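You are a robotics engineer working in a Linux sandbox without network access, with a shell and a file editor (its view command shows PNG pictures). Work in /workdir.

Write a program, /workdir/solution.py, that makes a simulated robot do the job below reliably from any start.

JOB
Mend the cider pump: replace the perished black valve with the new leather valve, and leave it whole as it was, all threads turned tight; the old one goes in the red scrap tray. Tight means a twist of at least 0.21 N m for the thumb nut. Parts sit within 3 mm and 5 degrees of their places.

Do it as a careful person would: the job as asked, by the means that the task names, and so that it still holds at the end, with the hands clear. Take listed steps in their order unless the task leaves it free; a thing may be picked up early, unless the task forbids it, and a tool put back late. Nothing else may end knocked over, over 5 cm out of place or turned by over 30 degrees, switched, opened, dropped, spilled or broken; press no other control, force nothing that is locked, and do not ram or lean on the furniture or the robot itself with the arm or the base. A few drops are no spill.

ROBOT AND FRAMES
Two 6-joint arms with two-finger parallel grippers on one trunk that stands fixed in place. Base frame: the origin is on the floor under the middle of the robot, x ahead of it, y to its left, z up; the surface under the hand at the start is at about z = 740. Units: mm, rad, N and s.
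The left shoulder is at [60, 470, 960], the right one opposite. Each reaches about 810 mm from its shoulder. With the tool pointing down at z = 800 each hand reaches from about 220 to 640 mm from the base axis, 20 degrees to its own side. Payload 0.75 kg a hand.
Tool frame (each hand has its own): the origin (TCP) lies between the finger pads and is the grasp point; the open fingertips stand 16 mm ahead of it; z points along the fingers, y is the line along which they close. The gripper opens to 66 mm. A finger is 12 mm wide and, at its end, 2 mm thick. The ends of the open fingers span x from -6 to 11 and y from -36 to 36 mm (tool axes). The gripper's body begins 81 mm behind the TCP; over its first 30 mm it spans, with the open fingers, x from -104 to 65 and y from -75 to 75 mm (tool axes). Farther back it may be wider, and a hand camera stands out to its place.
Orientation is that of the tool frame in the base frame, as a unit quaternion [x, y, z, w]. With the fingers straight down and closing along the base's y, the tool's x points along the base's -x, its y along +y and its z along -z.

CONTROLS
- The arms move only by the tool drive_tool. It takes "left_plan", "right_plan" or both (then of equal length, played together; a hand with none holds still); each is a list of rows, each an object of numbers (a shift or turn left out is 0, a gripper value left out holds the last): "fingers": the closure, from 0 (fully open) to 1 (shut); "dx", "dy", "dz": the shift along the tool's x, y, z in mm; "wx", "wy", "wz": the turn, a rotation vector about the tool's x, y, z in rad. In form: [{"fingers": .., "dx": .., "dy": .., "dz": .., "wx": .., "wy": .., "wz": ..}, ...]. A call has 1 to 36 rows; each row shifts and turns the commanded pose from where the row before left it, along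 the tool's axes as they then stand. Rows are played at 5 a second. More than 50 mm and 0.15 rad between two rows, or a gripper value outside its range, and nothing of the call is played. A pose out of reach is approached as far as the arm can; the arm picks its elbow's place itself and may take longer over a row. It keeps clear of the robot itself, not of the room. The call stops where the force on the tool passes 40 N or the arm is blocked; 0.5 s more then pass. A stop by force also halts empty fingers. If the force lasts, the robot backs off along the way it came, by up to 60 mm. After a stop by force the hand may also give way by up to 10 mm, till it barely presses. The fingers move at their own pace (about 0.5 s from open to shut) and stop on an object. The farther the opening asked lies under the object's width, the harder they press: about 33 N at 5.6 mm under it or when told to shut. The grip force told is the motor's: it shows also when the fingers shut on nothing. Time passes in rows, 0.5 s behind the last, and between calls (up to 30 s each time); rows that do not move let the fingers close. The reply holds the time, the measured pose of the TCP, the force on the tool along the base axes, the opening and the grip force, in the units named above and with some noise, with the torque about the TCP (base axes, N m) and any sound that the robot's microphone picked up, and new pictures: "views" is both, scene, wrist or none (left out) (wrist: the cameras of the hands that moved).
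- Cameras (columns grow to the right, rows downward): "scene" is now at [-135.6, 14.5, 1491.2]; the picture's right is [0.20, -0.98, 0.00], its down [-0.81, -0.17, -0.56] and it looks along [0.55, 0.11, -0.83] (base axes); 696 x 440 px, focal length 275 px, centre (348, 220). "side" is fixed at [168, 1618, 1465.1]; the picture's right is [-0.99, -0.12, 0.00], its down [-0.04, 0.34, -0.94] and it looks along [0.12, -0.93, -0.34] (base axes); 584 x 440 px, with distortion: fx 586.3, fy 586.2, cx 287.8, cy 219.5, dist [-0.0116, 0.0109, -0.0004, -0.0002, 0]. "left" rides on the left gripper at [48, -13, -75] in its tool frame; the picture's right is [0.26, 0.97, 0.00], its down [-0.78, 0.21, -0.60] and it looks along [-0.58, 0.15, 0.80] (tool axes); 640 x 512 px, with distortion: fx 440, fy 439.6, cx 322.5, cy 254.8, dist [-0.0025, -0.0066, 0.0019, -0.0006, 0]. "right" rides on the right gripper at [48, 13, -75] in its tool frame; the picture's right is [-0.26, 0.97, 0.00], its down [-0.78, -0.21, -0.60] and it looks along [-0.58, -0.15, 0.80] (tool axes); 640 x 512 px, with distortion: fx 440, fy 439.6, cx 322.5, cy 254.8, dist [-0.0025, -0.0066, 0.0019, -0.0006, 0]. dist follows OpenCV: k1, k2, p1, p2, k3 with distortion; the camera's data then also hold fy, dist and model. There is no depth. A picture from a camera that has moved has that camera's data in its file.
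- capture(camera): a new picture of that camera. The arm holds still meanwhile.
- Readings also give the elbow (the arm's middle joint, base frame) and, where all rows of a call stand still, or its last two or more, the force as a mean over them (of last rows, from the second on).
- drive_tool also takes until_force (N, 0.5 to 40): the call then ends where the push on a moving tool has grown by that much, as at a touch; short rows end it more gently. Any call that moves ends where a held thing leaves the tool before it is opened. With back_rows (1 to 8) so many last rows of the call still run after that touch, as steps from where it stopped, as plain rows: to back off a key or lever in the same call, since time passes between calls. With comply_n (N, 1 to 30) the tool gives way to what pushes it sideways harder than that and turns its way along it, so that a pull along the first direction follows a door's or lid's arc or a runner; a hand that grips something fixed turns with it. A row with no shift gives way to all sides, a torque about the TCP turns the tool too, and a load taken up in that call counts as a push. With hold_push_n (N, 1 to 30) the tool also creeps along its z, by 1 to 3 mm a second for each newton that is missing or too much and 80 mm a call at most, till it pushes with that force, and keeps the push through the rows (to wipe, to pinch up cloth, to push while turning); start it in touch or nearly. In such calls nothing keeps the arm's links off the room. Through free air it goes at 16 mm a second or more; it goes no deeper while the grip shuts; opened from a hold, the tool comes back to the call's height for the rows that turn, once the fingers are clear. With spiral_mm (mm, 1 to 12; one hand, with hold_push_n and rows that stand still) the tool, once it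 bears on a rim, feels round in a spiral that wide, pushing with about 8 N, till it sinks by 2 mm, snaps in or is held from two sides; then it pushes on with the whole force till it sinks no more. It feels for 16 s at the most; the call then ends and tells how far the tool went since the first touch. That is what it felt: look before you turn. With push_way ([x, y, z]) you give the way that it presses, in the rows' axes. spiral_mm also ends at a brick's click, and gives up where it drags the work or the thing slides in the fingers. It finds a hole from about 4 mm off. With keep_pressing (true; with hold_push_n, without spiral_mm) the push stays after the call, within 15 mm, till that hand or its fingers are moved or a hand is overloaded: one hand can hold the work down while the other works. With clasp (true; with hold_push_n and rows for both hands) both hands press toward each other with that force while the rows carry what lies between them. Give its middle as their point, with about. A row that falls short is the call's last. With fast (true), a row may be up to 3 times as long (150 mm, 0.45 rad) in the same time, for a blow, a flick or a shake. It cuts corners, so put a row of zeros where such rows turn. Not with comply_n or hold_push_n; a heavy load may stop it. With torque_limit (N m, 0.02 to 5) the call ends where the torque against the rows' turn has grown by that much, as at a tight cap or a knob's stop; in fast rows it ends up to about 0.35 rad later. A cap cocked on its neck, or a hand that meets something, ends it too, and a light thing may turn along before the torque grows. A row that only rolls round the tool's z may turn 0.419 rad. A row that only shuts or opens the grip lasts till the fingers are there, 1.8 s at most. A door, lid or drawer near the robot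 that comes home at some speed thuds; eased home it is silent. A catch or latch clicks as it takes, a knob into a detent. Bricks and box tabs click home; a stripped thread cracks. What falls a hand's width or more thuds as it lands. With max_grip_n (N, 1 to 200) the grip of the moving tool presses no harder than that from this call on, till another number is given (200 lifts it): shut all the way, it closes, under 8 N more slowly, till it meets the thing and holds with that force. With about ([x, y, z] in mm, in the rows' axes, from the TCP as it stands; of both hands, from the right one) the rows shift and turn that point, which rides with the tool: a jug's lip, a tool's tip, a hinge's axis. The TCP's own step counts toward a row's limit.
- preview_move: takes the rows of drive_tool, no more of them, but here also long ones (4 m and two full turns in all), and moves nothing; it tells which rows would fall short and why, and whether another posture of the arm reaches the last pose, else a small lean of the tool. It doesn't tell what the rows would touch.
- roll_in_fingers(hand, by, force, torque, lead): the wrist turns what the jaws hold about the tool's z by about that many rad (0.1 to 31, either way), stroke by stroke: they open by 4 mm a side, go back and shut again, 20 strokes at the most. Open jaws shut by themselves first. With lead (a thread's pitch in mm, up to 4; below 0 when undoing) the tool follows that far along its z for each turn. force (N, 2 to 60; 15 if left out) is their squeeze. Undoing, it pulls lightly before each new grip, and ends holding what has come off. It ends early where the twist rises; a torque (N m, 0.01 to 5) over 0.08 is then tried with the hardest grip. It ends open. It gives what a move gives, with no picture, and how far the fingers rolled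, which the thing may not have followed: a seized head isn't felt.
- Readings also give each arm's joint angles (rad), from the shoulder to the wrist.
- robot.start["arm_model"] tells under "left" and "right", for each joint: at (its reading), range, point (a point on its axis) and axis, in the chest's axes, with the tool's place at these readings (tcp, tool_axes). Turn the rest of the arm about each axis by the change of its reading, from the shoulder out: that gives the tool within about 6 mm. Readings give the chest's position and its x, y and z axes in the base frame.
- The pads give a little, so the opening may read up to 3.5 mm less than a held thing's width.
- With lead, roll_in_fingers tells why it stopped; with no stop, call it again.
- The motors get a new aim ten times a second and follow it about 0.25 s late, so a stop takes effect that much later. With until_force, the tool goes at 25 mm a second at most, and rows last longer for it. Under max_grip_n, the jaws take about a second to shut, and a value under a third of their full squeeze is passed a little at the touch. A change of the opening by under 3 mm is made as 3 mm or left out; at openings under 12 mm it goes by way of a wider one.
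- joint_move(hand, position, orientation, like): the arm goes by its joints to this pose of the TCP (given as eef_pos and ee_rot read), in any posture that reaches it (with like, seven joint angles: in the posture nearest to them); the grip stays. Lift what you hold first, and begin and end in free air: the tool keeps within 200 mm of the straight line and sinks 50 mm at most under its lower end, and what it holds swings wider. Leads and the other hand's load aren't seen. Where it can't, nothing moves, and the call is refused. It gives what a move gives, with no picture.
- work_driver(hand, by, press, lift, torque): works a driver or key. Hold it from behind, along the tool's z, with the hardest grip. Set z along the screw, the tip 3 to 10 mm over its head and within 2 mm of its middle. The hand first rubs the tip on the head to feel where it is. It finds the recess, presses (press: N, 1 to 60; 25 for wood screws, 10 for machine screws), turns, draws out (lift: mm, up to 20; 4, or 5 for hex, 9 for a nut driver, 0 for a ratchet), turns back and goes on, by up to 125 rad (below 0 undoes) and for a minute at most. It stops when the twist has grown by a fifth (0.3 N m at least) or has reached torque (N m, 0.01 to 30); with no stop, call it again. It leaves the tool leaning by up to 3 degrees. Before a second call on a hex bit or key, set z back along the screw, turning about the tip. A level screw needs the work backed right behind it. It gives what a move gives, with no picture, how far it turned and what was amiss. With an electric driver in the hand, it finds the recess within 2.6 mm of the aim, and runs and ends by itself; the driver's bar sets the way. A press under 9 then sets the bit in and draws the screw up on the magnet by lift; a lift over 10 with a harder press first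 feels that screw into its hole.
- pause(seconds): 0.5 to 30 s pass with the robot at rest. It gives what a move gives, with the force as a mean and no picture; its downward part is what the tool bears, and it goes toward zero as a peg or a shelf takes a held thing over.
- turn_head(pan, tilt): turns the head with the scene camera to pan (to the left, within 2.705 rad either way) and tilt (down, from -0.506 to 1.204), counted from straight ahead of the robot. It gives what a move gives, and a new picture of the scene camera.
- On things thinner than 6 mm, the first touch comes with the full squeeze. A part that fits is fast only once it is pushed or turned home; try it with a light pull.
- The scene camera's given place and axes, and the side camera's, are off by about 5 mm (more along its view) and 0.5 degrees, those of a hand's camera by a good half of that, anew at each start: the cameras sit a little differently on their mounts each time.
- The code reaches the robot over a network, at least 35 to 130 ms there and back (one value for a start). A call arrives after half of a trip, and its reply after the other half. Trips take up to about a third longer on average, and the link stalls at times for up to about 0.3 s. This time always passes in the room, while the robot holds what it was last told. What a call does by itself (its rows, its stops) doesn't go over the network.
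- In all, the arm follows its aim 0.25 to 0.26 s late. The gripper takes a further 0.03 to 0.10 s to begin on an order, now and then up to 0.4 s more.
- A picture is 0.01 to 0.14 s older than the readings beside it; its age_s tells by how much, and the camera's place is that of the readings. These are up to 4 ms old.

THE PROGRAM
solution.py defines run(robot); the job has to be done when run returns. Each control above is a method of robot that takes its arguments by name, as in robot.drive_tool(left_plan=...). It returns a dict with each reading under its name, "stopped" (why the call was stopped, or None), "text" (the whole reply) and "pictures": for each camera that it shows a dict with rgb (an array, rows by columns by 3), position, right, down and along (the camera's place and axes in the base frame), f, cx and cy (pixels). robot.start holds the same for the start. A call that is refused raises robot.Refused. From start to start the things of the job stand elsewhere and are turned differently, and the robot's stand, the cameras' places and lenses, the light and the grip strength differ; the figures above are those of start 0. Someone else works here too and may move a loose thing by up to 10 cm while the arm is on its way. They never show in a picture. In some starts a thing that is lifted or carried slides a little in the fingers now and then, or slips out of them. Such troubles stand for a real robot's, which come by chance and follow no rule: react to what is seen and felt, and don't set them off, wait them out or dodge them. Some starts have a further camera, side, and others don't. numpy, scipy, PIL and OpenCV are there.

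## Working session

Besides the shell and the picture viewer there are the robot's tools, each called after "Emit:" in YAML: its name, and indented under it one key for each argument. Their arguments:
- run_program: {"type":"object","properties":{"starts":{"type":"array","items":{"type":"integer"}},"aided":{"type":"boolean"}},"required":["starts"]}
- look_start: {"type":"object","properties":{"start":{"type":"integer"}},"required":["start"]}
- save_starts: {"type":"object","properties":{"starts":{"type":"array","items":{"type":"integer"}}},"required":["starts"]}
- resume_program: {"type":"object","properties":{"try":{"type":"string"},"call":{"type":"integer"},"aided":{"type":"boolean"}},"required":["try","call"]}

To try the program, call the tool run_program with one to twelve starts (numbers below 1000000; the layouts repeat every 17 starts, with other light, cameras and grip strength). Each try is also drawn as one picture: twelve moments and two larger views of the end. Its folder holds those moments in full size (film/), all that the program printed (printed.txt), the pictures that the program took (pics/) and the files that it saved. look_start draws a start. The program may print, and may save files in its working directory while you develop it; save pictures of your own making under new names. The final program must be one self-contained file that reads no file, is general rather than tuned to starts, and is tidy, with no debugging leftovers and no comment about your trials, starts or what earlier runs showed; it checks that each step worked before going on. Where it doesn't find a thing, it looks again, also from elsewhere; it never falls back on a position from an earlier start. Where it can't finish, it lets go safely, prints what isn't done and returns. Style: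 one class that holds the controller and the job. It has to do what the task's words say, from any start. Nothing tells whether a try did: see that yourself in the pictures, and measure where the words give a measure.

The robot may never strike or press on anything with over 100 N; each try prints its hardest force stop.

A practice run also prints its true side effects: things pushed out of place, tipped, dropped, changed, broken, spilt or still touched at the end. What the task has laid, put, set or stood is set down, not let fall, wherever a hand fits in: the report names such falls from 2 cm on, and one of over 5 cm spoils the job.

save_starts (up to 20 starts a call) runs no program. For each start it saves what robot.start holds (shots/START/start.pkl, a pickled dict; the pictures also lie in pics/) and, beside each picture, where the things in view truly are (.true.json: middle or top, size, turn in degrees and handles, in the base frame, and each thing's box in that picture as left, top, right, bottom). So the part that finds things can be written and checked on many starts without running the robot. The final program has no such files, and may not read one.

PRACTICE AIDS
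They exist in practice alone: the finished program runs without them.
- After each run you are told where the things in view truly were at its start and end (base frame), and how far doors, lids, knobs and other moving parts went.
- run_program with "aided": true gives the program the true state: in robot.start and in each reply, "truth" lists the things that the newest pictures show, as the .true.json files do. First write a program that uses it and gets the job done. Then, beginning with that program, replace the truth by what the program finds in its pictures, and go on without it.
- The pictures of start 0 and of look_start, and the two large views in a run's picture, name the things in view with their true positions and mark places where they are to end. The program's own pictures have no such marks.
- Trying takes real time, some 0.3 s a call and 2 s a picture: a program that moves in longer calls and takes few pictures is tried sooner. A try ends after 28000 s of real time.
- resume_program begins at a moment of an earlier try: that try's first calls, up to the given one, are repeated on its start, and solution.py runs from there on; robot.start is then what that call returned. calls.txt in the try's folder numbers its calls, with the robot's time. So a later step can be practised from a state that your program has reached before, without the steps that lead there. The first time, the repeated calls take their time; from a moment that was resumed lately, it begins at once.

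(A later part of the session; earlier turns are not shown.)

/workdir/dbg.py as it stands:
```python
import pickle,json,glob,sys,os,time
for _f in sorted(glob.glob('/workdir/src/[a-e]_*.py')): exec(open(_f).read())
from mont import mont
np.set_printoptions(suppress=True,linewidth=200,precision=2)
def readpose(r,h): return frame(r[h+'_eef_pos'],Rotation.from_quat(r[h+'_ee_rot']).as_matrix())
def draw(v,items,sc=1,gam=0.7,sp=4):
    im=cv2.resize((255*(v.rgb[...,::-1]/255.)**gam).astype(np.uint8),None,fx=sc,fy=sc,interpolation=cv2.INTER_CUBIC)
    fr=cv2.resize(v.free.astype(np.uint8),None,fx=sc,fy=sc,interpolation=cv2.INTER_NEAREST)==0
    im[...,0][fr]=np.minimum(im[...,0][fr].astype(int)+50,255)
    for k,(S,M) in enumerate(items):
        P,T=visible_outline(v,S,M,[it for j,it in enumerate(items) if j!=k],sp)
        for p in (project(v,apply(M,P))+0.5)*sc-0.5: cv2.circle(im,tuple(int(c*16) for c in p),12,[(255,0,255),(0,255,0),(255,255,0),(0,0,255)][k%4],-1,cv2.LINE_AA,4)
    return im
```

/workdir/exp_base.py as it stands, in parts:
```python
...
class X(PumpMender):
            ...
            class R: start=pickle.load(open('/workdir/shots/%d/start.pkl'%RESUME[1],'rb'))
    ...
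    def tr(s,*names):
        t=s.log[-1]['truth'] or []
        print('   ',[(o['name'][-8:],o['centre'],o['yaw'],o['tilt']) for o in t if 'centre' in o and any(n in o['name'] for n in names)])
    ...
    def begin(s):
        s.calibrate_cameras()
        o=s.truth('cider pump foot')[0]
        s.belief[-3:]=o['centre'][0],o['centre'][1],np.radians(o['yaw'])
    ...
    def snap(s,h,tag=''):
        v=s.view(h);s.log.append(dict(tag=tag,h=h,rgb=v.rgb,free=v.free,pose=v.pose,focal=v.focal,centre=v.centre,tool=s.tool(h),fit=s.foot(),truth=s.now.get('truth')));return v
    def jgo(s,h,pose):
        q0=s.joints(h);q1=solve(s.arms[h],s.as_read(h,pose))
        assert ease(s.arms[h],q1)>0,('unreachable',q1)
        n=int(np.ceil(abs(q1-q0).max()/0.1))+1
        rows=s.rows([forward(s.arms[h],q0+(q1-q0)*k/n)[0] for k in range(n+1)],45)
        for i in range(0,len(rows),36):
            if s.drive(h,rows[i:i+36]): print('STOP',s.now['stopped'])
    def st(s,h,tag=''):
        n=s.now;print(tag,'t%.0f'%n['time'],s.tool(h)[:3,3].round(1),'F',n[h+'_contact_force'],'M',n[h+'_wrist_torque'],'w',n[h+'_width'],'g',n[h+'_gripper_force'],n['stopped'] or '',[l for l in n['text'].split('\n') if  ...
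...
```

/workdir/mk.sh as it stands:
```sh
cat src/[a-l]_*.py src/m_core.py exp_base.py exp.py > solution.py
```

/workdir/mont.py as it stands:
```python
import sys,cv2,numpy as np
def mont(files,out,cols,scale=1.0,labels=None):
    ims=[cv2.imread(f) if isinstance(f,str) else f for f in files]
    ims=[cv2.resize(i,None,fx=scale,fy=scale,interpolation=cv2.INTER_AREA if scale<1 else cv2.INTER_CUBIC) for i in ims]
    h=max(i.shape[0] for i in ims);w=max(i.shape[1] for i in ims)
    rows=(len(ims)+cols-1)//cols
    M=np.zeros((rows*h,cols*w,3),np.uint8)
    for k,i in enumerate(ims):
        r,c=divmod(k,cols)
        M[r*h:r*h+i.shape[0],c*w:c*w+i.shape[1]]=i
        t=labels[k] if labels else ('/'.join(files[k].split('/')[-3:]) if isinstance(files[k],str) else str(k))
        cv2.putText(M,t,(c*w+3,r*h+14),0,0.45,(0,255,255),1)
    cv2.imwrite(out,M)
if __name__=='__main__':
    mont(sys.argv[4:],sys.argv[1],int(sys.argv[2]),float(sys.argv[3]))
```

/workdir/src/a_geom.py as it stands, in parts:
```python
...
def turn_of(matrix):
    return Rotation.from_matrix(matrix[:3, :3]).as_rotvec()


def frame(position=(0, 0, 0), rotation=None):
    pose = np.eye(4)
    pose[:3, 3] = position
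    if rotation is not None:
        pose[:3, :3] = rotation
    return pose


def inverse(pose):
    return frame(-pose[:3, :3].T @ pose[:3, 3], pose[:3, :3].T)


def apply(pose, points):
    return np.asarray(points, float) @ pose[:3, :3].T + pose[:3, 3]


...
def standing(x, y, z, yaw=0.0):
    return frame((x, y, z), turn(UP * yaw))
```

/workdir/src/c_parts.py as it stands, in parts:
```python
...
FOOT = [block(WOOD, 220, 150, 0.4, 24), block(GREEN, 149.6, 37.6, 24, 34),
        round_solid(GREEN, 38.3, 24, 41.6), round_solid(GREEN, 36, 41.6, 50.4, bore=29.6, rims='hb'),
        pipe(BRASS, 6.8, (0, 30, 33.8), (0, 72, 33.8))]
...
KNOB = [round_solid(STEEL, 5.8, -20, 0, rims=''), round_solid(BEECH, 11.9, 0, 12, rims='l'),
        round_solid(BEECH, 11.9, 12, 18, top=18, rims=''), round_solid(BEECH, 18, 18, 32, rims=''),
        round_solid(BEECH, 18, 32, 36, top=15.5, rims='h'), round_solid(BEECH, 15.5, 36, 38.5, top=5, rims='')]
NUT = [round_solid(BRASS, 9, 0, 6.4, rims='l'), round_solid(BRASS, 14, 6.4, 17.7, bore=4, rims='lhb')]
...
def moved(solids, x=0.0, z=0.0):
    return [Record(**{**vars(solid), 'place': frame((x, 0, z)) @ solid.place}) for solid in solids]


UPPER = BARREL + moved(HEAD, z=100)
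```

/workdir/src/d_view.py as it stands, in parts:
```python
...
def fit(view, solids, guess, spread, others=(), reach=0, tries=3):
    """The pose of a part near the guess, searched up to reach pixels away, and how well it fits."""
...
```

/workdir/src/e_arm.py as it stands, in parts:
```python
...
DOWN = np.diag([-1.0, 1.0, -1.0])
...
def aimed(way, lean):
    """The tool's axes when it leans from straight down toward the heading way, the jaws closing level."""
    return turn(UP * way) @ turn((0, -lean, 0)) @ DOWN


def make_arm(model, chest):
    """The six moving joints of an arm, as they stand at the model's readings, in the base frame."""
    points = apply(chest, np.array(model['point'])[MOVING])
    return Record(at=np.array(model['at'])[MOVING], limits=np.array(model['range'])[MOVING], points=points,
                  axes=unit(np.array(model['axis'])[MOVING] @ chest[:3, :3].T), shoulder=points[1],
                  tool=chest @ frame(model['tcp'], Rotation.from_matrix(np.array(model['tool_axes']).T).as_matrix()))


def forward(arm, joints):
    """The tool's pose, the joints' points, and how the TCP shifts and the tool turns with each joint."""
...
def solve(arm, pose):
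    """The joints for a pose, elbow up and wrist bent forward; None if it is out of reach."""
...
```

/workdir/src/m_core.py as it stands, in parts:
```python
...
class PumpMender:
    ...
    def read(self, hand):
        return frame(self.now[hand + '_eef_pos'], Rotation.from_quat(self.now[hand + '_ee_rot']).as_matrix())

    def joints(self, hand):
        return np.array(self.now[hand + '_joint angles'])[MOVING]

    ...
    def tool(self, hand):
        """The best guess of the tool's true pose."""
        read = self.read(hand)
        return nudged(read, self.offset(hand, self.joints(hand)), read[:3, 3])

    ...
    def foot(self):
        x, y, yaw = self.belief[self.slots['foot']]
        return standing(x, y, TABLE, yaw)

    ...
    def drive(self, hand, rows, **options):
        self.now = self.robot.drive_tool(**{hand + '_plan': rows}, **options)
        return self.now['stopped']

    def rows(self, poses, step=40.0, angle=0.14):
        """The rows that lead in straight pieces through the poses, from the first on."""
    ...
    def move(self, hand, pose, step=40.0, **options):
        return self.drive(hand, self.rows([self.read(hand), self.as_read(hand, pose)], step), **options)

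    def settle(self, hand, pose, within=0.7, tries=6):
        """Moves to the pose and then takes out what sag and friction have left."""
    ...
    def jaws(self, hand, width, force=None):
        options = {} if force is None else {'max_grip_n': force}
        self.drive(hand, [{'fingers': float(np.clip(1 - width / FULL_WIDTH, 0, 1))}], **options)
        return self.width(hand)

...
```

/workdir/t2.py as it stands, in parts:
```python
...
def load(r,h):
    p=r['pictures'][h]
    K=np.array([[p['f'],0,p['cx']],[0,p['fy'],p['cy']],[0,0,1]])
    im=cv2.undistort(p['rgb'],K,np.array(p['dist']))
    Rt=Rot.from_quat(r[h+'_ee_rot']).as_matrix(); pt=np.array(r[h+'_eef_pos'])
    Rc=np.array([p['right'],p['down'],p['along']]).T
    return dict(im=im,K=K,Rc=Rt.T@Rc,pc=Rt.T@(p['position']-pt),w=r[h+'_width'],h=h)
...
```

View /workdir/v/m1.png

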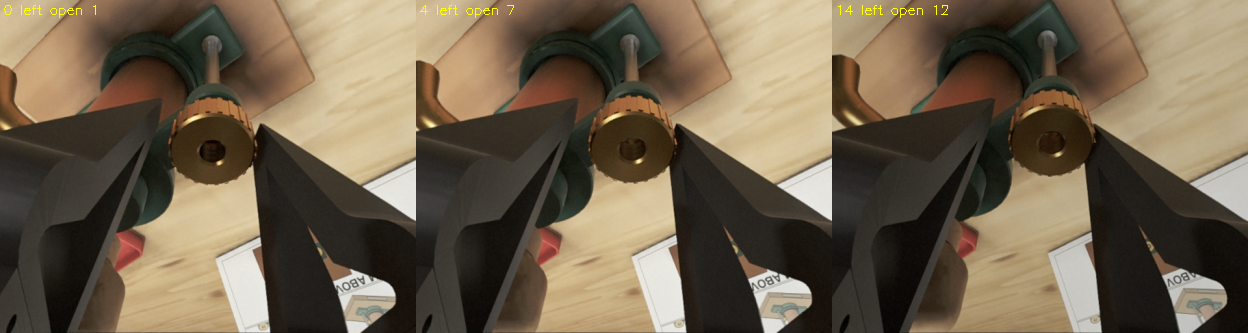

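```bash
cd /workdir
tail -3 runs/007_start9/calls.txt
cat > exp.py <<'E'
RESUME=('007_start9',9)
def job(x):
    h='left'
    yaw=x.belief[-1]
    def roll(a,n,dz=0): return [{'wz':-a/n,'dz':-dz/n}]*n
    C=x.tool(h)[:3,3].copy()
    x.settle(h,frame(C,aimed(yaw,0)),1,2)
    v=x.snap(h,'open')
    N=fit(v,NUT,standing(C[0],C[1],903),[5,5,5,.05,.05,.001],reach=30,tries=4);print('nut',N.quality,N.pose[:3,3],'tool',x.tool(h)[:3,3])
    x.settle(h,frame(N.pose[:3,3]+[0,0,19],aimed(yaw,0)),.6,4);x.st(h,'centred')
    x.jaws(h,0);x.st(h,'shut')
    x.move(h,frame([0,0,25])@x.tool(h));x.st(h,'up')
    def look(tag):
        v=x.snap(h,tag);T=x.tool(h)
        N=fit(v,NUT,T@frame([0,0,19],DOWN),[4,4,4,.05,.05,.001],reach=20,tries=3)
        P=fit(v,FOOT+moved(UPPER,z=46),x.foot(),[20,20,20,.05,.05,.05],others=[(NUT,N.pose),(moved(KNOB,z=186),x.foot())],reach=20)
        tip=apply(P.pose,[-58,0,163])
        print(tag,'q %.2f %.2f'%(N.quality,P.quality),'nut in tool',(inverse(T)@N.pose)[:3,3],turn_of(inverse(T)@N.pose@frame(rotation=DOWN)),'nut-tip',N.pose[:3,3]-tip,'tilts',N.pose[:2,2],P.pose[:2,2]);x.tr('nut','foot')
        return N.pose[:3,3]-tip
    d=look('up')
    x.settle(h,frame(-d+[2.0,0,8])@x.tool(h),.5,4);d=look('near')
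    x.drive(h,[{'dz':2.}]*7,until_force=4);x.st(h,'touch');d=look('touch')
    x.drive(h,[{}]*3,hold_push_n=3);x.st(h,'push');d=look('push')
    x.drive(h,roll(-.7,4),hold_push_n=3);x.st(h,'turned');d=look('turned')
    x.jaws(h,36);x.snap(h,'open');x.tr('nut')
    for k in range(4):
        x.drive(h,roll(1.4,4)+[{},{'fingers':1.}]);x.drive(h,roll(-1.4,4),hold_push_n=3)
        x.st(h,'stroke %d'%k)
        x.jaws(h,36)
        x.snap(h,'open %d'%k);x.tr('nut')
E
sh mk.sh
```

```text
167 231.4 s capture
168 232.4 s drive_tool
169 232.6 s capture
```

Emit:
resume_program:
  try: "007_start9"
  call: 169
  aided: true

```text
start 9: the program ran to its end; ended at 273 s after 39 calls; force stops 0; side effects: cp head is still touched; picture: runs/008_start9/film.png
truly, at the start (base frame, mm): cider pump foot middle [377.0, 117.0, 822.0], turned -83.0 degrees; new leather valve middle [450.0, 490.0, 753.0], turned -90.0 degrees; copper barrel middle [377.0, 117.0, 836.0], turned -83.0 degrees; pump plunger middle [377.0, 117.0, 875.0], turned -83.0 degrees; pump head middle [359.0, 115.0, 899.0], turned -83.0 degrees; thumb nut middle [371.0, 174.0, 905.0], turned -83.0 degrees; thumb nut middle [384.0, 59.0, 905.0], turned -83.0 degrees; plunger grip middle [377.0, 117.0, 946.0], turned -83.0 degrees; red scrap tray top [514.0, -104.0, 744.0], turned -76.0 degrees; white spares dish middle [450.0, 490.0, 746.0], turned -90.0 degrees; pump leaflet middle [694.0, 260.0, 873.0], turned -79.0 degrees; red scrap tray middle [514.0, -104.0, 752.0], turned -76.0 degrees
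truly, at the end (base frame, mm): cider pump foot middle [396.0, 113.0, 822.0], turned -90.0 degrees; new leather valve middle [450.0, 490.0, 753.0], turned -90.0 degrees; copper barrel middle [397.0, 113.0, 836.0], turned -91.0 degrees; pump plunger middle [397.0, 113.0, 875.0], turned -89.0 degrees; pump head middle [378.0, 112.0, 899.0], turned -90.0 degrees; thumb nut middle [576.0, 272.0, 753.0], turned 120.0 degrees; thumb nut middle [396.0, 55.0, 905.0], turned -90.0 degrees; plunger grip middle [397.0, 113.0, 945.0], turned -89.0 degrees; red scrap tray top [514.0, -104.0, 744.0], turned -76.0 degrees; pump leaflet middle [694.0, 260.0, 873.0], turned -79.0 degrees; white spares dish middle [450.0, 490.0, 746.0], turned -90.0 degrees; red scrap tray middle [514.0, -104.0, 752.0], turned -76.0 degrees
umb nut', [386.0, 61.0, 905.0], -84.0, 0)]
near q 0.71 0.72 nut in tool [-1.25 -0.22 16.1 ] [ 0.02 -0.03  0.  ] nut-tip [2.26 1.05 7.47] tilts [0.03 0.02] [0.01 0.01]
    [('ump foot', [380.0, 119.0, 822.0], -84.0, 0), ('humb nut', [376.0, 178.0, 919.0], 135.0, 1), ('humb nut', [386.0, 61.0, 905.0], -84.0, 0)]
touch t247 [373.8 175.4 919.3] F [-1.1, -1.6, 1.1] M [-0.14, -0.01, -0.02] w 26.7 g 32.9 stopped in row 7 (left hand): the force on the tool changed by as much as was asked; the commanded pose now lies on the row's line, as far along as the tool got 
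touch q 0.91 0.72 nut in tool [-1.33 -0.25 16.26] [ 0.01 -0.01  0.  ] nut-tip [2.91 0.35 0.85] tilts [0.02 0.  ] [0.01 0.01]
    [('ump foot', [380.0, 119.0, 822.0], -84.0, 0), ('humb nut', [377.0, 178.0, 912.0], 135.0, 1), ('humb nut', [386.0, 61.0, 905.0], -84.0, 0)]
push t249 [372.9 175.8 919.4] F [0.4, -0.3, 4.9] M [0.19, 0.1, 0.0] w 26.7 g 33.2  
push q 0.83 0.75 nut in tool [-1.47 -0.23 16.47] [ 0.01 -0.01  0.  ] nut-tip [2.24 0.96 0.65] tilts [ 0.02 -0.  ] [0.01 0.01]
    [('ump foot', [380.0, 119.0, 822.0], -84.0, 0), ('humb nut', [376.0, 178.0, 912.0], 135.0, 1), ('humb nut', [386.0, 61.0, 905.0], -84.0, 0)]
turned t251 [374.  175.3 919.2] F [-0.4, 0.2, 3.1] M [0.06, 0.09, 0.01] w 26.7 g 32.9  
turned q 0.81 0.67 nut in tool [-1.    0.07 16.16] [ 0. -0.  0.] nut-tip [3.45 0.52 0.86] tilts [ 0.01 -0.01] [0.01 0.01]
    [('ump foot', [380.0, 119.0, 822.0], -84.0, 0), ('humb nut', [377.0, 178.0, 912.0], 95.0, 1), ('humb nut', [386.0, 61.0, 905.0], -84.0, 0)]
    [('humb nut', [569.0, 246.0, 753.0], -146.0, 53), ('humb nut', [386.0, 61.0, 905.0], -84.0, 0)]
stroke 0 t256 [368.6 171.6 917.2] F [-3.4, 0.6, 13.1] M [0.18, 0.17, 0.05] w 7.3 g 32.9  
    [('humb nut', [576.0, 272.0, 753.0], 120.0, 90), ('humb nut', [386.0, 61.0, 905.0], -84.0, 0)]
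stroke 1 t262 [369.1 172.2 913. ] F [-2.6, 0.3, 13.6] M [0.1, 0.11, 0.13] w 7.3 g 33.3  
    [('humb nut', [576.0, 272.0, 753.0], 120.0, 90), ('humb nut', [386.0, 61.0, 905.0], -84.0, 0)]
stroke 2 t267 [379.7 185.5 905.7] F [1.5, -1.6, 1.4] M [-0.04, 0.03, -0.01] w 0.0 g 24.2 stopped in row 4 (left hand): the held thing left the tool; the commanded pose is now the measured one 
    [('humb nut', [576.0, 272.0, 753.0], 120.0, 90), ('humb nut', [386.0, 61.0, 905.0], -84.0, 0)]
stroke 3 t271 [372.2 189.3 906.4] F [-9.5, 8.3, 4.4] M [0.16, 0.21, -0.03] w 0.0 g 22.6  
    [('humb nut', [576.0, 272.0, 753.0], 120.0, 90), ('humb nut', [396.0, 55.0, 905.0], -90.0, 0)]
```

```bash
cd /workdir; cat runs/008*/printed.txt | sed 's/humb nut//g' | cut -c1-260
```

```text
nut 0.8674572706222534 [368.92 172.89 901.68] tool [368.43 168.96 923.81]
centred t239 [369.5 174.5 918.4] F [2.8, -3.6, -2.3] M [-0.17, -0.12, 0.02] w 35.9 g 0.0  
shut t240 [369.4 174.5 918.5] F [5.6, -4.6, -0.4] M [0.14, 0.03, -0.05] w 26.7 g 33.0  
up t241 [367.7 176.  940.4] F [1.7, -2.1, -4.9] M [-0.08, -0.16, -0.02] w 26.7 g 32.8  
up q 0.77 0.70 nut in tool [-1.49 -0.39 16.81] [ 0.02 -0.01  0.  ] nut-tip [-2.88  1.01 20.41] tilts [ 0.03 -0.  ] [0. 0.]
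    [('ump foot', [380.0, 119.0, 822.0], -84.0, 0), ('', [371.0, 178.0, 933.0], 135.0, 0), ('', [386.0, 61.0, 905.0], -84.0, 0)]
near q 0.71 0.72 nut in tool [-1.25 -0.22 16.1 ] [ 0.02 -0.03  0.  ] nut-tip [2.26 1.05 7.47] tilts [0.03 0.02] [0.01 0.01]
    [('ump foot', [380.0, 119.0, 822.0], -84.0, 0), ('', [376.0, 178.0, 919.0], 135.0, 1), ('', [386.0, 61.0, 905.0], -84.0, 0)]
touch t247 [373.8 175.4 919.3] F [-1.1, -1.6, 1.1] M [-0.14, -0.01, -0.02] w 26.7 g 32.9 stopped in row 7 (left hand): the force on the tool changed by as much as was asked; the commanded pose now lies on the row's line, as far along as the tool got 
touch q 0.91 0.72 nut in tool [-1.33 -0.25 16.26] [ 0.01 -0.01  0.  ] nut-tip [2.91 0.35 0.85] tilts [0.02 0.  ] [0.01 0.01]
    [('ump foot', [380.0, 119.0, 822.0], -84.0, 0), ('', [377.0, 178.0, 912.0], 135.0, 1), ('', [386.0, 61.0, 905.0], -84.0, 0)]
push t249 [372.9 175.8 919.4] F [0.4, -0.3, 4.9] M [0.19, 0.1, 0.0] w 26.7 g 33.2  
push q 0.83 0.75 nut in tool [-1.47 -0.23 16.47] [ 0.01 -0.01  0.  ] nut-tip [2.24 0.96 0.65] tilts [ 0.02 -0.  ] [0.01 0.01]
    [('ump foot', [380.0, 119.0, 822.0], -84.0, 0), ('', [376.0, 178.0, 912.0], 135.0, 1), ('', [386.0, 61.0, 905.0], -84.0, 0)]
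turned t251 [374.  175.3 919.2] F [-0.4, 0.2, 3.1] M [0.06, 0.09, 0.01] w 26.7 g 32.9  
turned q 0.81 0.67 nut in tool [-1.    0.07 16.16] [ 0. -0.  0.] nut-tip [3.45 0.52 0.86] tilts [ 0.01 -0.01] [0.01 0.01]
    [('ump foot', [380.0, 119.0, 822.0], -84.0, 0), ('', [377.0, 178.0, 912.0], 95.0, 1), ('', [386.0, 61.0, 905.0], -84.0, 0)]
    [('', [569.0, 246.0, 753.0], -146.0, 53), ('', [386.0, 61.0, 905.0], -84.0, 0)]
stroke 0 t256 [368.6 171.6 917.2] F [-3.4, 0.6, 13.1] M [0.18, 0.17, 0.05] w 7.3 g 32.9  
    [('', [576.0, 272.0, 753.0], 120.0, 90), ('', [386.0, 61.0, 905.0], -84.0, 0)]
stroke 1 t262 [369.1 172.2 913. ] F [-2.6, 0.3, 13.6] M [0.1, 0.11, 0.13] w 7.3 g 33.3  
    [('', [576.0, 272.0, 753.0], 120.0, 90), ('', [386.0, 61.0, 905.0], -84.0, 0)]
stroke 2 t267 [379.7 185.5 905.7] F [1.5, -1.6, 1.4] M [-0.04, 0.03, -0.01] w 0.0 g 24.2 stopped in row 4 (left hand): the held thing left the tool; the commanded pose is now the measured one 
    [('', [576.0, 272.0, 753.0], 120.0, 90), ('', [386.0, 61.0, 905.0], -84.0, 0)]
stroke 3 t271 [372.2 189.3 906.4] F [-9.5, 8.3, 4.4] M [0.16, 0.21, -0.03] w 0.0 g 22.6  
    [('', [576.0, 272.0, 753.0], 120.0, 90), ('', [396.0, 55.0, 905.0], -90.0, 0)]
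```

```bash
cd /workdir; cat > exp.py <<'E'
RESUME=None
def job(x):
    x.begin();R=[]
    for h,p,lean in (('right',(330,-200,1000),0.),('right',(420,-150,1000),.4),('left',(400,200,1000),0.)):
        sg=1 if h=='right' else -1
        x.jgo(h,frame(p,aimed(sg*.9,lean)))
        arm=x.arms[h];q0=solve(arm,x.read(h));c=np.zeros(6);st=np.array([.002,.002,.002,.005,.005,.005])
        for k in [3,3]+[-1]*8+[-3,-3]+[1]*8+[0,0]:
            a=forward(arm,q0+c)[0];c=c+k*st;b=forward(arm,q0+c)[0]
            x.drive(h,x.rows([a,b]))
            R.append((h,c.copy(),solve(arm,x.read(h))-q0,x.joints(h),x.now[h+'_contact_force'],x.now[h+'_wrist_torque'],x.read(h)))
    x.keep['R']=R
E
sh mk.sh
```

```text
(no output)
```

Emit:
run_program:
  starts: [9,3]
  aided: true

```text
start 9: the program ran to its end; ended at 63 s after 69 calls; force stops 0; side effects: none; picture: runs/009_start9/film.png
truly, at the start (base frame, mm): cider pump foot middle [377.0, 117.0, 822.0], turned -83.0 degrees; new leather valve middle [450.0, 490.0, 753.0], turned -90.0 degrees; copper barrel middle [377.0, 117.0, 836.0], turned -83.0 degrees; pump plunger middle [377.0, 117.0, 875.0], turned -83.0 degrees; pump head middle [359.0, 115.0, 899.0], turned -83.0 degrees; thumb nut middle [371.0, 174.0, 905.0], turned -83.0 degrees; thumb nut middle [384.0, 59.0, 905.0], turned -83.0 degrees; plunger grip middle [377.0, 117.0, 946.0], turned -83.0 degrees; red scrap tray top [514.0, -104.0, 744.0], turned -76.0 degrees; white spares dish middle [450.0, 490.0, 746.0], turned -90.0 degrees; pump leaflet middle [694.0, 260.0, 873.0], turned -79.0 degrees; red scrap tray middle [514.0, -104.0, 752.0], turned -76.0 degrees
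truly, at the end (base frame, mm): cider pump foot middle [377.0, 117.0, 822.0], turned -83.0 degrees; new leather valve middle [450.0, 490.0, 753.0], turned -90.0 degrees; copper barrel middle [377.0, 117.0, 836.0], turned -83.0 degrees; pump plunger middle [377.0, 117.0, 875.0], turned -83.0 degrees; pump head middle [359.0, 115.0, 899.0], turned -83.0 degrees; thumb nut middle [371.0, 174.0, 905.0], turned -83.0 degrees; thumb nut middle [384.0, 59.0, 905.0], turned -83.0 degrees; plunger grip middle [377.0, 117.0, 946.0], turned -83.0 degrees; red scrap tray top [514.0, -104.0, 744.0], turned -76.0 degrees; red scrap tray middle [514.0, -104.0, 752.0], turned -76.0 degrees; pump leaflet middle [694.0, 260.0, 873.0], turned -79.0 degrees; white spares dish middle [450.0, 490.0, 746.0], turned -90.0 degrees

start 3: the program ran to its end; ended at 58 s after 69 calls; force stops 0; side effects: none; picture: runs/009_start3/film.png
truly, at the start (base frame, mm): cider pump foot middle [403.0, -72.0, 822.0], turned -61.0 degrees; new leather valve middle [453.0, 282.0, 753.0], turned -88.0 degrees; copper barrel middle [403.0, -72.0, 836.0], turned -61.0 degrees; pump plunger middle [403.0, -73.0, 875.0], turned -61.0 degrees; pump head middle [387.0, -81.0, 899.0], turned -60.0 degrees; thumb nut middle [374.0, -22.0, 905.0], turned -60.0 degrees; thumb nut middle [432.0, -123.0, 905.0], turned -61.0 degrees; plunger grip middle [403.0, -73.0, 946.0], turned -61.0 degrees; red scrap tray top [457.0, -309.0, 744.0], turned -90.0 degrees; red scrap tray middle [457.0, -309.0, 752.0], turned -90.0 degrees; white spares dish middle [453.0, 282.0, 746.0], turned -88.0 degrees
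truly, at the end (base frame, mm): cider pump foot middle [403.0, -72.0, 822.0], turned -61.0 degrees; new leather valve middle [453.0, 282.0, 753.0], turned -88.0 degrees; copper barrel middle [403.0, -72.0, 836.0], turned -61.0 degrees; pump plunger middle [403.0, -73.0, 875.0], turned -61.0 degrees; pump head middle [387.0, -81.0, 899.0], turned -60.0 degrees; thumb nut middle [374.0, -22.0, 905.0], turned -60.0 degrees; thumb nut middle [432.0, -123.0, 905.0], turned -61.0 degrees; plunger grip middle [403.0, -73.0, 946.0], turned -61.0 degrees; red scrap tray top [457.0, -309.0, 744.0], turned -90.0 degrees; white spares dish middle [453.0, 282.0, 746.0], turned -88.0 degrees; red scrap tray middle [457.0, -309.0, 752.0], turned -90.0 degrees; pump leaflet middle [661.0, -56.0, 873.0], turned -91.0 degrees
```

```bash
cd /workdir; cat > t9.py <<'E'
from dbg import *
W,H=260,200;rows=[]
for run in ('009_start9','009_start3'):
    R=pickle.load(open('runs/'+run+'/log.pkl','rb'))['keep']['R']
    for s in range(3):
        r=R[s*22:(s+1)*22];c=np.array([e[1] for e in r]);q=np.array([e[2] for e in r]);ims=[]
        for j in range(6):
            im=np.full((H,W,3),255,np.uint8);sc=(1/.002 if j<3 else 1/.005)*13
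            pts=[(int(W/2+a*sc),int(H/2-b*sc)) for a,b in zip(np.r_[0,c[:,j]],np.r_[0,q[:,j]])]
            for k in range(-8,9): cv2.line(im,(W//2+13*k,0),(W//2+13*k,H),(230,230,230));cv2.line(im,(0,H//2+13*k),(W,H//2+13*k),(230,230,230))
            cv2.polylines(im,[np.array(pts)],False,(200,0,0),1,cv2.LINE_AA)
            for p in pts: cv2.circle(im,p,2,(0,0,255),-1)
            ims.append(im)
        rows.append(np.hstack(ims))
cv2.imwrite('v/m1.png',cv2.resize(np.vstack(rows),None,fx=.8,fy=.8,interpolation=cv2.INTER_AREA))
print(R[5][3],R[5][6][:3,3])
E
python3 t9.py
```

```text
[ 0.8   0.1   1.67  0.01  1.41 -0.1 ] [ 322.9 -199.4  995.5]
```

View /workdir/v/m1.png

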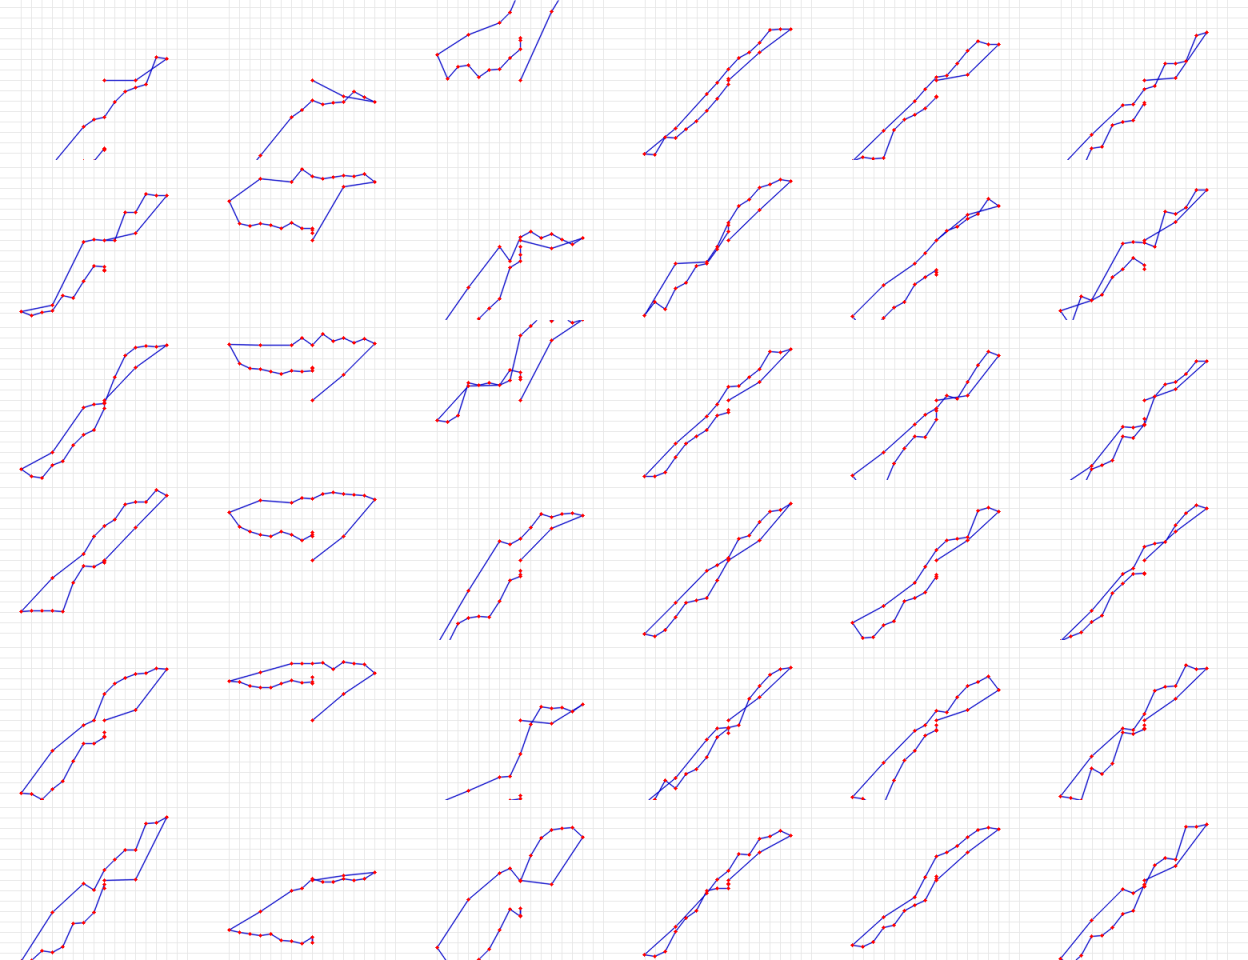

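```bash
cd /workdir; cat > t9.py <<'E'
from dbg import *
S=pickle.load(open('shots/9/start.pkl','rb'))
chest=frame(S['chest position'],np.array(S['chest axes']).T)
R=pickle.load(open('runs/009_start9/log.pkl','rb'))['keep']['R']
for s in (0,1):
    r=R[s*22:(s+1)*22];arm=make_arm(S['arm_model'][r[0][0]],chest)
    q0=solve(arm,r[0][6])-r[0][2]
    for e in r:
        c=forward(arm,q0+e[1])[0]
        print('cmd',(c-forward(arm,q0)[0])[:3,3].round(1),'lag',(e[6]-c)[:3,3].round(1),(turn_of(e[6]@inverse(c))*1000).round(),'dq',((e[3]-r[0][3])*1000).round(),'F',e[4])
    print()
E
python3 t9.py
```

```text
cmd [-6.8  0.6 -3.9] lag [ 2.2 -1.8  1.3] [  9. -12.   8.] dq [0. 0. 0. 0. 0. 0.] F [5.6, 4.5, 0.4]
cmd [-13.6   1.1  -7.7] lag [ 2.4 -3.6  2.8] [  9. -17.  -0.] dq [ 3.  0.  7. 10. 16. 17.] F [1.7, 2.4, 0.5]
cmd [-11.3   0.9  -6.4] lag [ 0.2 -3.1  1.5] [ 5. -7. -2.] dq [ 3.  0.  7. 10. 14. 17.] F [3.2, 2.2, 0.5]
cmd [-9.   0.8 -5.2] lag [-0.3 -4.2  0.5] [2. 3. 1.] dq [-2.  0.  9. 10. 14.  5.] F [-1.3, -1.0, -1.1]
cmd [-6.8  0.6 -3.9] lag [-1.4 -4.8 -0.7] [-2.  5. -1.] dq [-2.  0.  7.  3. 11.  5.] F [0.2, 0.3, -1.1]
cmd [-4.5  0.4 -2.6] lag [-1.9 -4.5 -1.9] [-3.  7. -5.] dq [-4.  0.  7.  0.  5.  3.] F [-0.1, -0.4, -3.0]
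cmd [-2.3  0.2 -1.3] lag [-2.1 -4.2 -2.8] [-3. 10.  0.] dq [-4. -2.  5. -4.  0. -5.] F [0.3, 2.0, -2.0]
cmd [ 0. -0.  0.] lag [-2.3 -4.9 -3.7] [-8. 14. -4.] dq [-9. -2.  5. -9. -3. -7.] F [0.6, 1.4, -2.4]
cmd [ 2.3 -0.2  1.3] lag [-1.8 -4.1 -2.9] [-7. 10.  1.] dq [ -9.  -2.  -2. -16.  -7. -16.] F [0.4, 1.1, -2.7]
cmd [ 4.5 -0.4  2.7] lag [-1.9 -3.8 -3.2] [-7. 10. -3.] dq [ -9.  -5.  -4. -21. -14. -16.] F [1.3, 1.6, -2.0]
cmd [11.2 -1.2  6.9] lag [-2.1 -5.2 -3.8] [-10.  11.  -5.] dq [-18. -10.  -5. -38. -26. -30.] F [1.3, 0.7, -3.6]
cmd [17.9 -2.  11.4] lag [-2.6 -5.7 -4.2] [-9. 14. -6.] dq [-25. -19.  -9. -49. -42. -46.] F [0.8, 1.4, -2.0]
cmd [15.7 -1.7  9.9] lag [ 0.1 -5.3 -1.7] [-6.  3. -3.] dq [-25. -19. -11. -49. -42. -46.] F [-0.1, -0.1, -3.6]
cmd [13.5 -1.5  8.4] lag [ 1.2 -5.  -0.1] [ 3. -2.  2.] dq [-25. -19. -11. -42. -42. -46.] F [1.6, 1.8, -1.6]
cmd [11.2 -1.2  6.9] lag [ 2.8 -4.9  1.5] [  6. -12.  -3.] dq [-23. -19. -12. -42. -38. -39.] F [2.6, 1.7, -0.8]
cmd [ 9.  -0.9  5.5] lag [ 2.4 -5.4  2.7] [ 2. -9.  0.] dq [-21. -19. -12. -38. -28. -37.] F [-0.8, -1.4, -1.7]
cmd [ 6.7 -0.7  4.1] lag [ 2.7 -5.6  4.1] [  4. -13.  -5.] dq [-20. -19. -12. -35. -22. -26.] F [0.0, -0.5, -0.4]
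cmd [ 4.5 -0.4  2.7] lag [ 3.1 -4.7  5.4] [  9. -17.  -1.] dq [-16. -19. -11. -30. -21. -23.] F [2.3, 1.3, 1.5]
cmd [ 2.3 -0.2  1.3] lag [ 3.8 -5.   6.4] [ 13. -20.   1.] dq [-16. -19. -11. -23. -15. -23.] F [2.4, 2.1, 0.9]
cmd [ 0. -0.  0.] lag [ 3.3 -4.6  6.8] [ 15. -19.  -2.] dq [-14. -19.  -7. -18. -14. -14.] F [0.2, 2.0, 0.3]
cmd [ 0. -0.  0.] lag [ 2.7 -4.7  6.6] [ 16. -17.  -2.] dq [-14. -19.  -7. -14. -10. -14.] F [-0.4, 1.9, 0.9]
cmd [ 0. -0.  0.] lag [ 2.6 -4.7  6.5] [ 16. -17.  -2.] dq [-14. -19.  -7. -14. -10. -14.] F [0.8, 0.8, 0.9]

cmd [-6.7  1.5 -5.8] lag [ 3.5 -0.2  0.9] [ 1. -7.  1.] dq [0. 0. 0. 0. 0. 0.] F [-4.6, -3.8, -1.9]
cmd [-13.6   3.  -11.5] lag [5.6 1.8 5.3] [ 13. -23.   1.] dq [ 7.  1.  0. 12.  9. 16.] F [0.8, 0.5, 1.0]
cmd [-11.3   2.5  -9.6] lag [3.  2.3 3. ] [10. -8. -2.] dq [ 7.  3.  0. 14. 11. 16.] F [0.0, -0.1, 2.1]
cmd [-9.   2.  -7.7] lag [1.8 3.2 1.4] [10. -6.  2.] dq [ 7.  3.  0. 12.  4.  7.] F [0.6, 1.0, 2.0]
cmd [-6.7  1.5 -5.8] lag [ 0.9  2.4 -0.8] [ 8.  3. -1.] dq [3. 3. 0. 9. 4. 3.] F [1.8, 1.2, 2.2]
cmd [-4.5  1.  -3.9] lag [ 0.1  2.7 -2.2] [ 6.  7. -5.] dq [ 3.  3.  0.  5. -3.  3.] F [1.1, 1.4, -1.0]
cmd [-2.2  0.5 -2. ] lag [-0.1  0.9 -4.3] [ 0. 11.  3.] dq [ -2.   3.   0.   2.  -3. -12.] F [-2.3, -0.7, -0.8]
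cmd [0. 0. 0.] lag [-0.6  1.  -6. ] [-3. 14. -1.] dq [ -2.   3.   0.  -7.  -8. -12.] F [-2.6, -1.4, -0.5]
cmd [ 2.2 -0.5  2. ] lag [ 0.2  1.7 -6.6] [-6. 11. -2.] dq [ -2.   3.  -2. -17. -17. -12.] F [-0.5, -0.5, -2.0]
cmd [ 4.4 -1.1  4. ] lag [-0.9  1.1 -8.2] [-10.  15.  -4.] dq [ -4.   3.  -2. -24. -19. -14.] F [-1.1, -1.1, -2.2]
cmd [11.  -2.8 10.1] lag [ -0.5   0.7 -11. ] [-8. 27. -2.] dq [-14.   1.  -9. -28. -31. -39.] F [0.5, 1.4, -3.1]
cmd [17.5 -4.6 16.4] lag [ -0.4   1.7 -11.1] [-12.  23.  -4.] dq [-18.  -2. -17. -49. -45. -47.] F [1.1, 1.3, -3.2]
cmd [15.3 -4.  14.3] lag [ 1.9  2.  -6.7] [-3.  7.  3.] dq [-18.  -5. -17. -43. -50. -51.] F [3.5, 2.8, -1.4]
cmd [13.2 -3.4 12.2] lag [ 4.1  1.2 -4.5] [-1. -3. -5.] dq [-18.  -7. -17. -45. -50. -40.] F [3.7, 1.7, -0.4]
cmd [11.  -2.8 10.1] lag [ 4.7  1.7 -2.4] [ 4. -6. -1.] dq [-18.  -7. -17. -35. -47. -40.] F [3.2, 2.7, -0.6]
cmd [ 8.8 -2.2  8. ] lag [ 4.5  1.5 -1.7] [ 2. -9.  2.] dq [-12.  -7. -14. -35. -43. -35.] F [3.6, 2.8, 0.1]
cmd [ 6.6 -1.6  6. ] lag [ 5.2  1.3 -0.2] [  9. -10.  -4.] dq [-12.  -7. -14. -28. -38. -26.] F [2.6, 2.5, 0.6]
cmd [ 4.4 -1.1  4. ] lag [ 4.7  0.8 -0. ] [  4. -11.  -1.] dq [-11.  -7.  -9. -26. -33. -23.] F [2.5, 1.7, 0.9]
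cmd [ 2.2 -0.5  2. ] lag [3.6 0.9 0.1] [  6. -10.  -1.] dq [ -7.  -7.  -5. -17. -28. -21.] F [2.3, 1.5, 1.1]
cmd [0. 0. 0.] lag [4.2 0.8 1.5] [ 10. -14.   3.] dq [ -7.  -7.  -5. -10. -22. -21.] F [2.2, 1.8, 0.7]
cmd [0. 0. 0.] lag [4.1 0.8 1.3] [ 11. -13.   4.] dq [ -7.  -7.  -4. -10. -22. -21.] F [3.5, 0.5, 0.8]
cmd [0. 0. 0.] lag [3.9 0.7 1.1] [ 11. -13.   4.] dq [ -7.  -7.  -4. -10. -22. -21.] F [1.7, 1.0, 1.9]
```

```bash
cd /workdir
cat > exp.py <<'E'
RESUME=('007_start9',9)
def job(x):
    h='left'
    yaw=x.belief[-1]
    def roll(a,n,dz=0): return [{'wz':-a/n,'dz':-dz/n}]*n
    C=x.tool(h)[:3,3].copy()
    x.settle(h,frame(C,aimed(yaw,0)),1,2)
    v=x.snap(h,'open')
    N=fit(v,NUT,standing(C[0],C[1],903),[5,5,5,.05,.05,.001],reach=30,tries=4)
    x.settle(h,frame(N.pose[:3,3]+[0,0,19],aimed(yaw,0)),.6,4)
    x.jaws(h,0)
    x.move(h,frame([0,0,15])@x.tool(h))
    def look(tag):
        v=x.snap(h,tag);T=x.tool(h)
        N=fit(v,NUT,T@frame([0,0,17],DOWN),[4,4,4,.03,.03,.001],reach=20,tries=3)
        P=fit(v,FOOT+moved(UPPER,z=46),x.foot(),[20,20,20,.05,.05,.05],others=[(NUT,N.pose),(moved(KNOB,z=186),x.foot())],reach=20)
        tip=apply(P.pose,[-58,0,163]);x.inhand=(inverse(T)@N.pose)[:3,3]
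        t=x.log[-1]['truth'];n=[o for o in t if o['name']=='thumb nut'][0];f=[o for o in t if 'foot' in o['name']][0]
        print(tag,'q %.2f %.2f'%(N.quality,P.quality),'nut-tip',N.pose[:3,3]-tip,'F',x.now[h+'_contact_force'],n['centre'],n['yaw'],f['centre'],f['tilt'],(x.now['stopped'] or '')[:50])
        return N.pose[:3,3]-tip
    for off in (2.6,2.,1.4,.7):
        d=look('up')
        x.settle(h,frame(-d+[off,0,3])@x.tool(h),.5,4)
        x.drive(h,[{'dz':2.}]*7,until_force=3);d=look('touch')
        e=np.array([off,0,0])-d;e[2]=0
        if np.linalg.norm(e)>.4:
            g=frame(e)@x.tool(h)
            for i in range(4):
                e=g[:3,3]-x.tool(h)[:3,3];e[2]=0
                if np.linalg.norm(e)>.25: x.move(h,frame(e)@x.tool(h))
        x.drive(h,[{}]*3,hold_push_n=3);d=look('push')
        x.drive(h,roll(-.7,4),hold_push_n=3,about=list(map(float,x.inhand)));d=look('turned')
        x.drive(h,[{'dz':-2.}]*10,until_force=6);d=look('pulled')
        if d[2]<2: break
        x.drive(h,roll(.7,2))
E
sh mk.sh
```

```text
(no output)
```

Emit:
resume_program:
  try: "007_start9"
  call: 169
  aided: true

```text
start 9: the program ran to its end; ended at 255 s after 26 calls; force stops 0; side effects: cp nut0 is still touched; picture: runs/010_start9/film.png
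truly, at the start (base frame, mm): cider pump foot middle [377.0, 117.0, 822.0], turned -83.0 degrees; new leather valve middle [450.0, 490.0, 753.0], turned -90.0 degrees; copper barrel middle [377.0, 117.0, 836.0], turned -83.0 degrees; pump plunger middle [377.0, 117.0, 875.0], turned -83.0 degrees; pump head middle [359.0, 115.0, 899.0], turned -83.0 degrees; thumb nut middle [371.0, 174.0, 905.0], turned -83.0 degrees; thumb nut middle [384.0, 59.0, 905.0], turned -83.0 degrees; plunger grip middle [377.0, 117.0, 946.0], turned -83.0 degrees; red scrap tray top [514.0, -104.0, 744.0], turned -76.0 degrees; white spares dish middle [450.0, 490.0, 746.0], turned -90.0 degrees; pump leaflet middle [694.0, 260.0, 873.0], turned -79.0 degrees; red scrap tray middle [514.0, -104.0, 752.0], turned -76.0 degrees
truly, at the end (base frame, mm): cider pump foot middle [380.0, 119.0, 822.0], turned -84.0 degrees; new leather valve middle [450.0, 490.0, 753.0], turned -90.0 degrees; copper barrel middle [381.0, 120.0, 836.0], turned -85.0 degrees; pump plunger middle [382.0, 120.0, 875.0], turned -84.0 degrees; pump head middle [363.0, 118.0, 899.0], turned -84.0 degrees; thumb nut middle [374.0, 177.0, 912.0], turned 89.0 degrees; thumb nut middle [386.0, 62.0, 905.0], turned -84.0 degrees; plunger grip middle [382.0, 120.0, 946.0], turned -84.0 degrees; red scrap tray top [514.0, -104.0, 744.0], turned -76.0 degrees; pump leaflet middle [694.0, 260.0, 873.0], turned -79.0 degrees; red scrap tray middle [514.0, -104.0, 752.0], turned -76.0 degrees; white spares dish middle [450.0, 490.0, 746.0], turned -90.0 degrees
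up q 0.83 0.69 nut-tip [-1.24  0.11 12.4 ] F [1.5, -1.4, -3.7] [372.0, 177.0, 924.0] 132.0 [380.0, 119.0, 822.0] 0 
touch q 0.85 0.69 nut-tip [2.29 0.54 0.41] F [-0.3, -0.9, 2.4] [376.0, 178.0, 912.0] 132.0 [380.0, 119.0, 822.0] 0 stopped in row 4 (left hand): the force on the too
push q 0.87 0.69 nut-tip [ 3.18 -0.28  1.32] F [-0.3, -0.5, 2.7] [377.0, 176.0, 912.0] 132.0 [380.0, 119.0, 822.0] 0 
turned q 0.84 0.64 nut-tip [ 2.9  -1.04  1.12] F [-3.7, 3.1, 3.6] [376.0, 176.0, 912.0] 92.0 [380.0, 119.0, 822.0] 0 
pulled q 0.89 0.65 nut-tip [-0.61 -0.37  0.01] F [-0.3, 1.1, -1.1] [374.0, 177.0, 912.0] 89.0 [380.0, 119.0, 822.0] 0 stopped in row 4 (left hand): the force on the too
```

```bash
cd /workdir; cat runs/010*/printed.txt | head -14| cut -c1-200
```

```text
up q 0.83 0.69 nut-tip [-1.24  0.11 12.4 ] F [1.5, -1.4, -3.7] [372.0, 177.0, 924.0] 132.0 [380.0, 119.0, 822.0] 0 
touch q 0.85 0.69 nut-tip [2.29 0.54 0.41] F [-0.3, -0.9, 2.4] [376.0, 178.0, 912.0] 132.0 [380.0, 119.0, 822.0] 0 stopped in row 4 (left hand): the force on the too
push q 0.87 0.69 nut-tip [ 3.18 -0.28  1.32] F [-0.3, -0.5, 2.7] [377.0, 176.0, 912.0] 132.0 [380.0, 119.0, 822.0] 0 
turned q 0.84 0.64 nut-tip [ 2.9  -1.04  1.12] F [-3.7, 3.1, 3.6] [376.0, 176.0, 912.0] 92.0 [380.0, 119.0, 822.0] 0 
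pulled q 0.89 0.65 nut-tip [-0.61 -0.37  0.01] F [-0.3, 1.1, -1.1] [374.0, 177.0, 912.0] 89.0 [380.0, 119.0, 822.0] 0 stopped in row 4 (left hand): the force on the too
```

```bash
cd /workdir; sed -i "s/x.drive(h,\[{'dz':-2.}\]\*10,until_force=6);d=look('pulled')/x.drive(h,[{'dz':-2.}]*5);d=look('pulled1');x.drive(h,[{'dz':-2.}]*4);d=look('pulled2')/" exp.py; sh mk.sh
```

```text
(no output)
```

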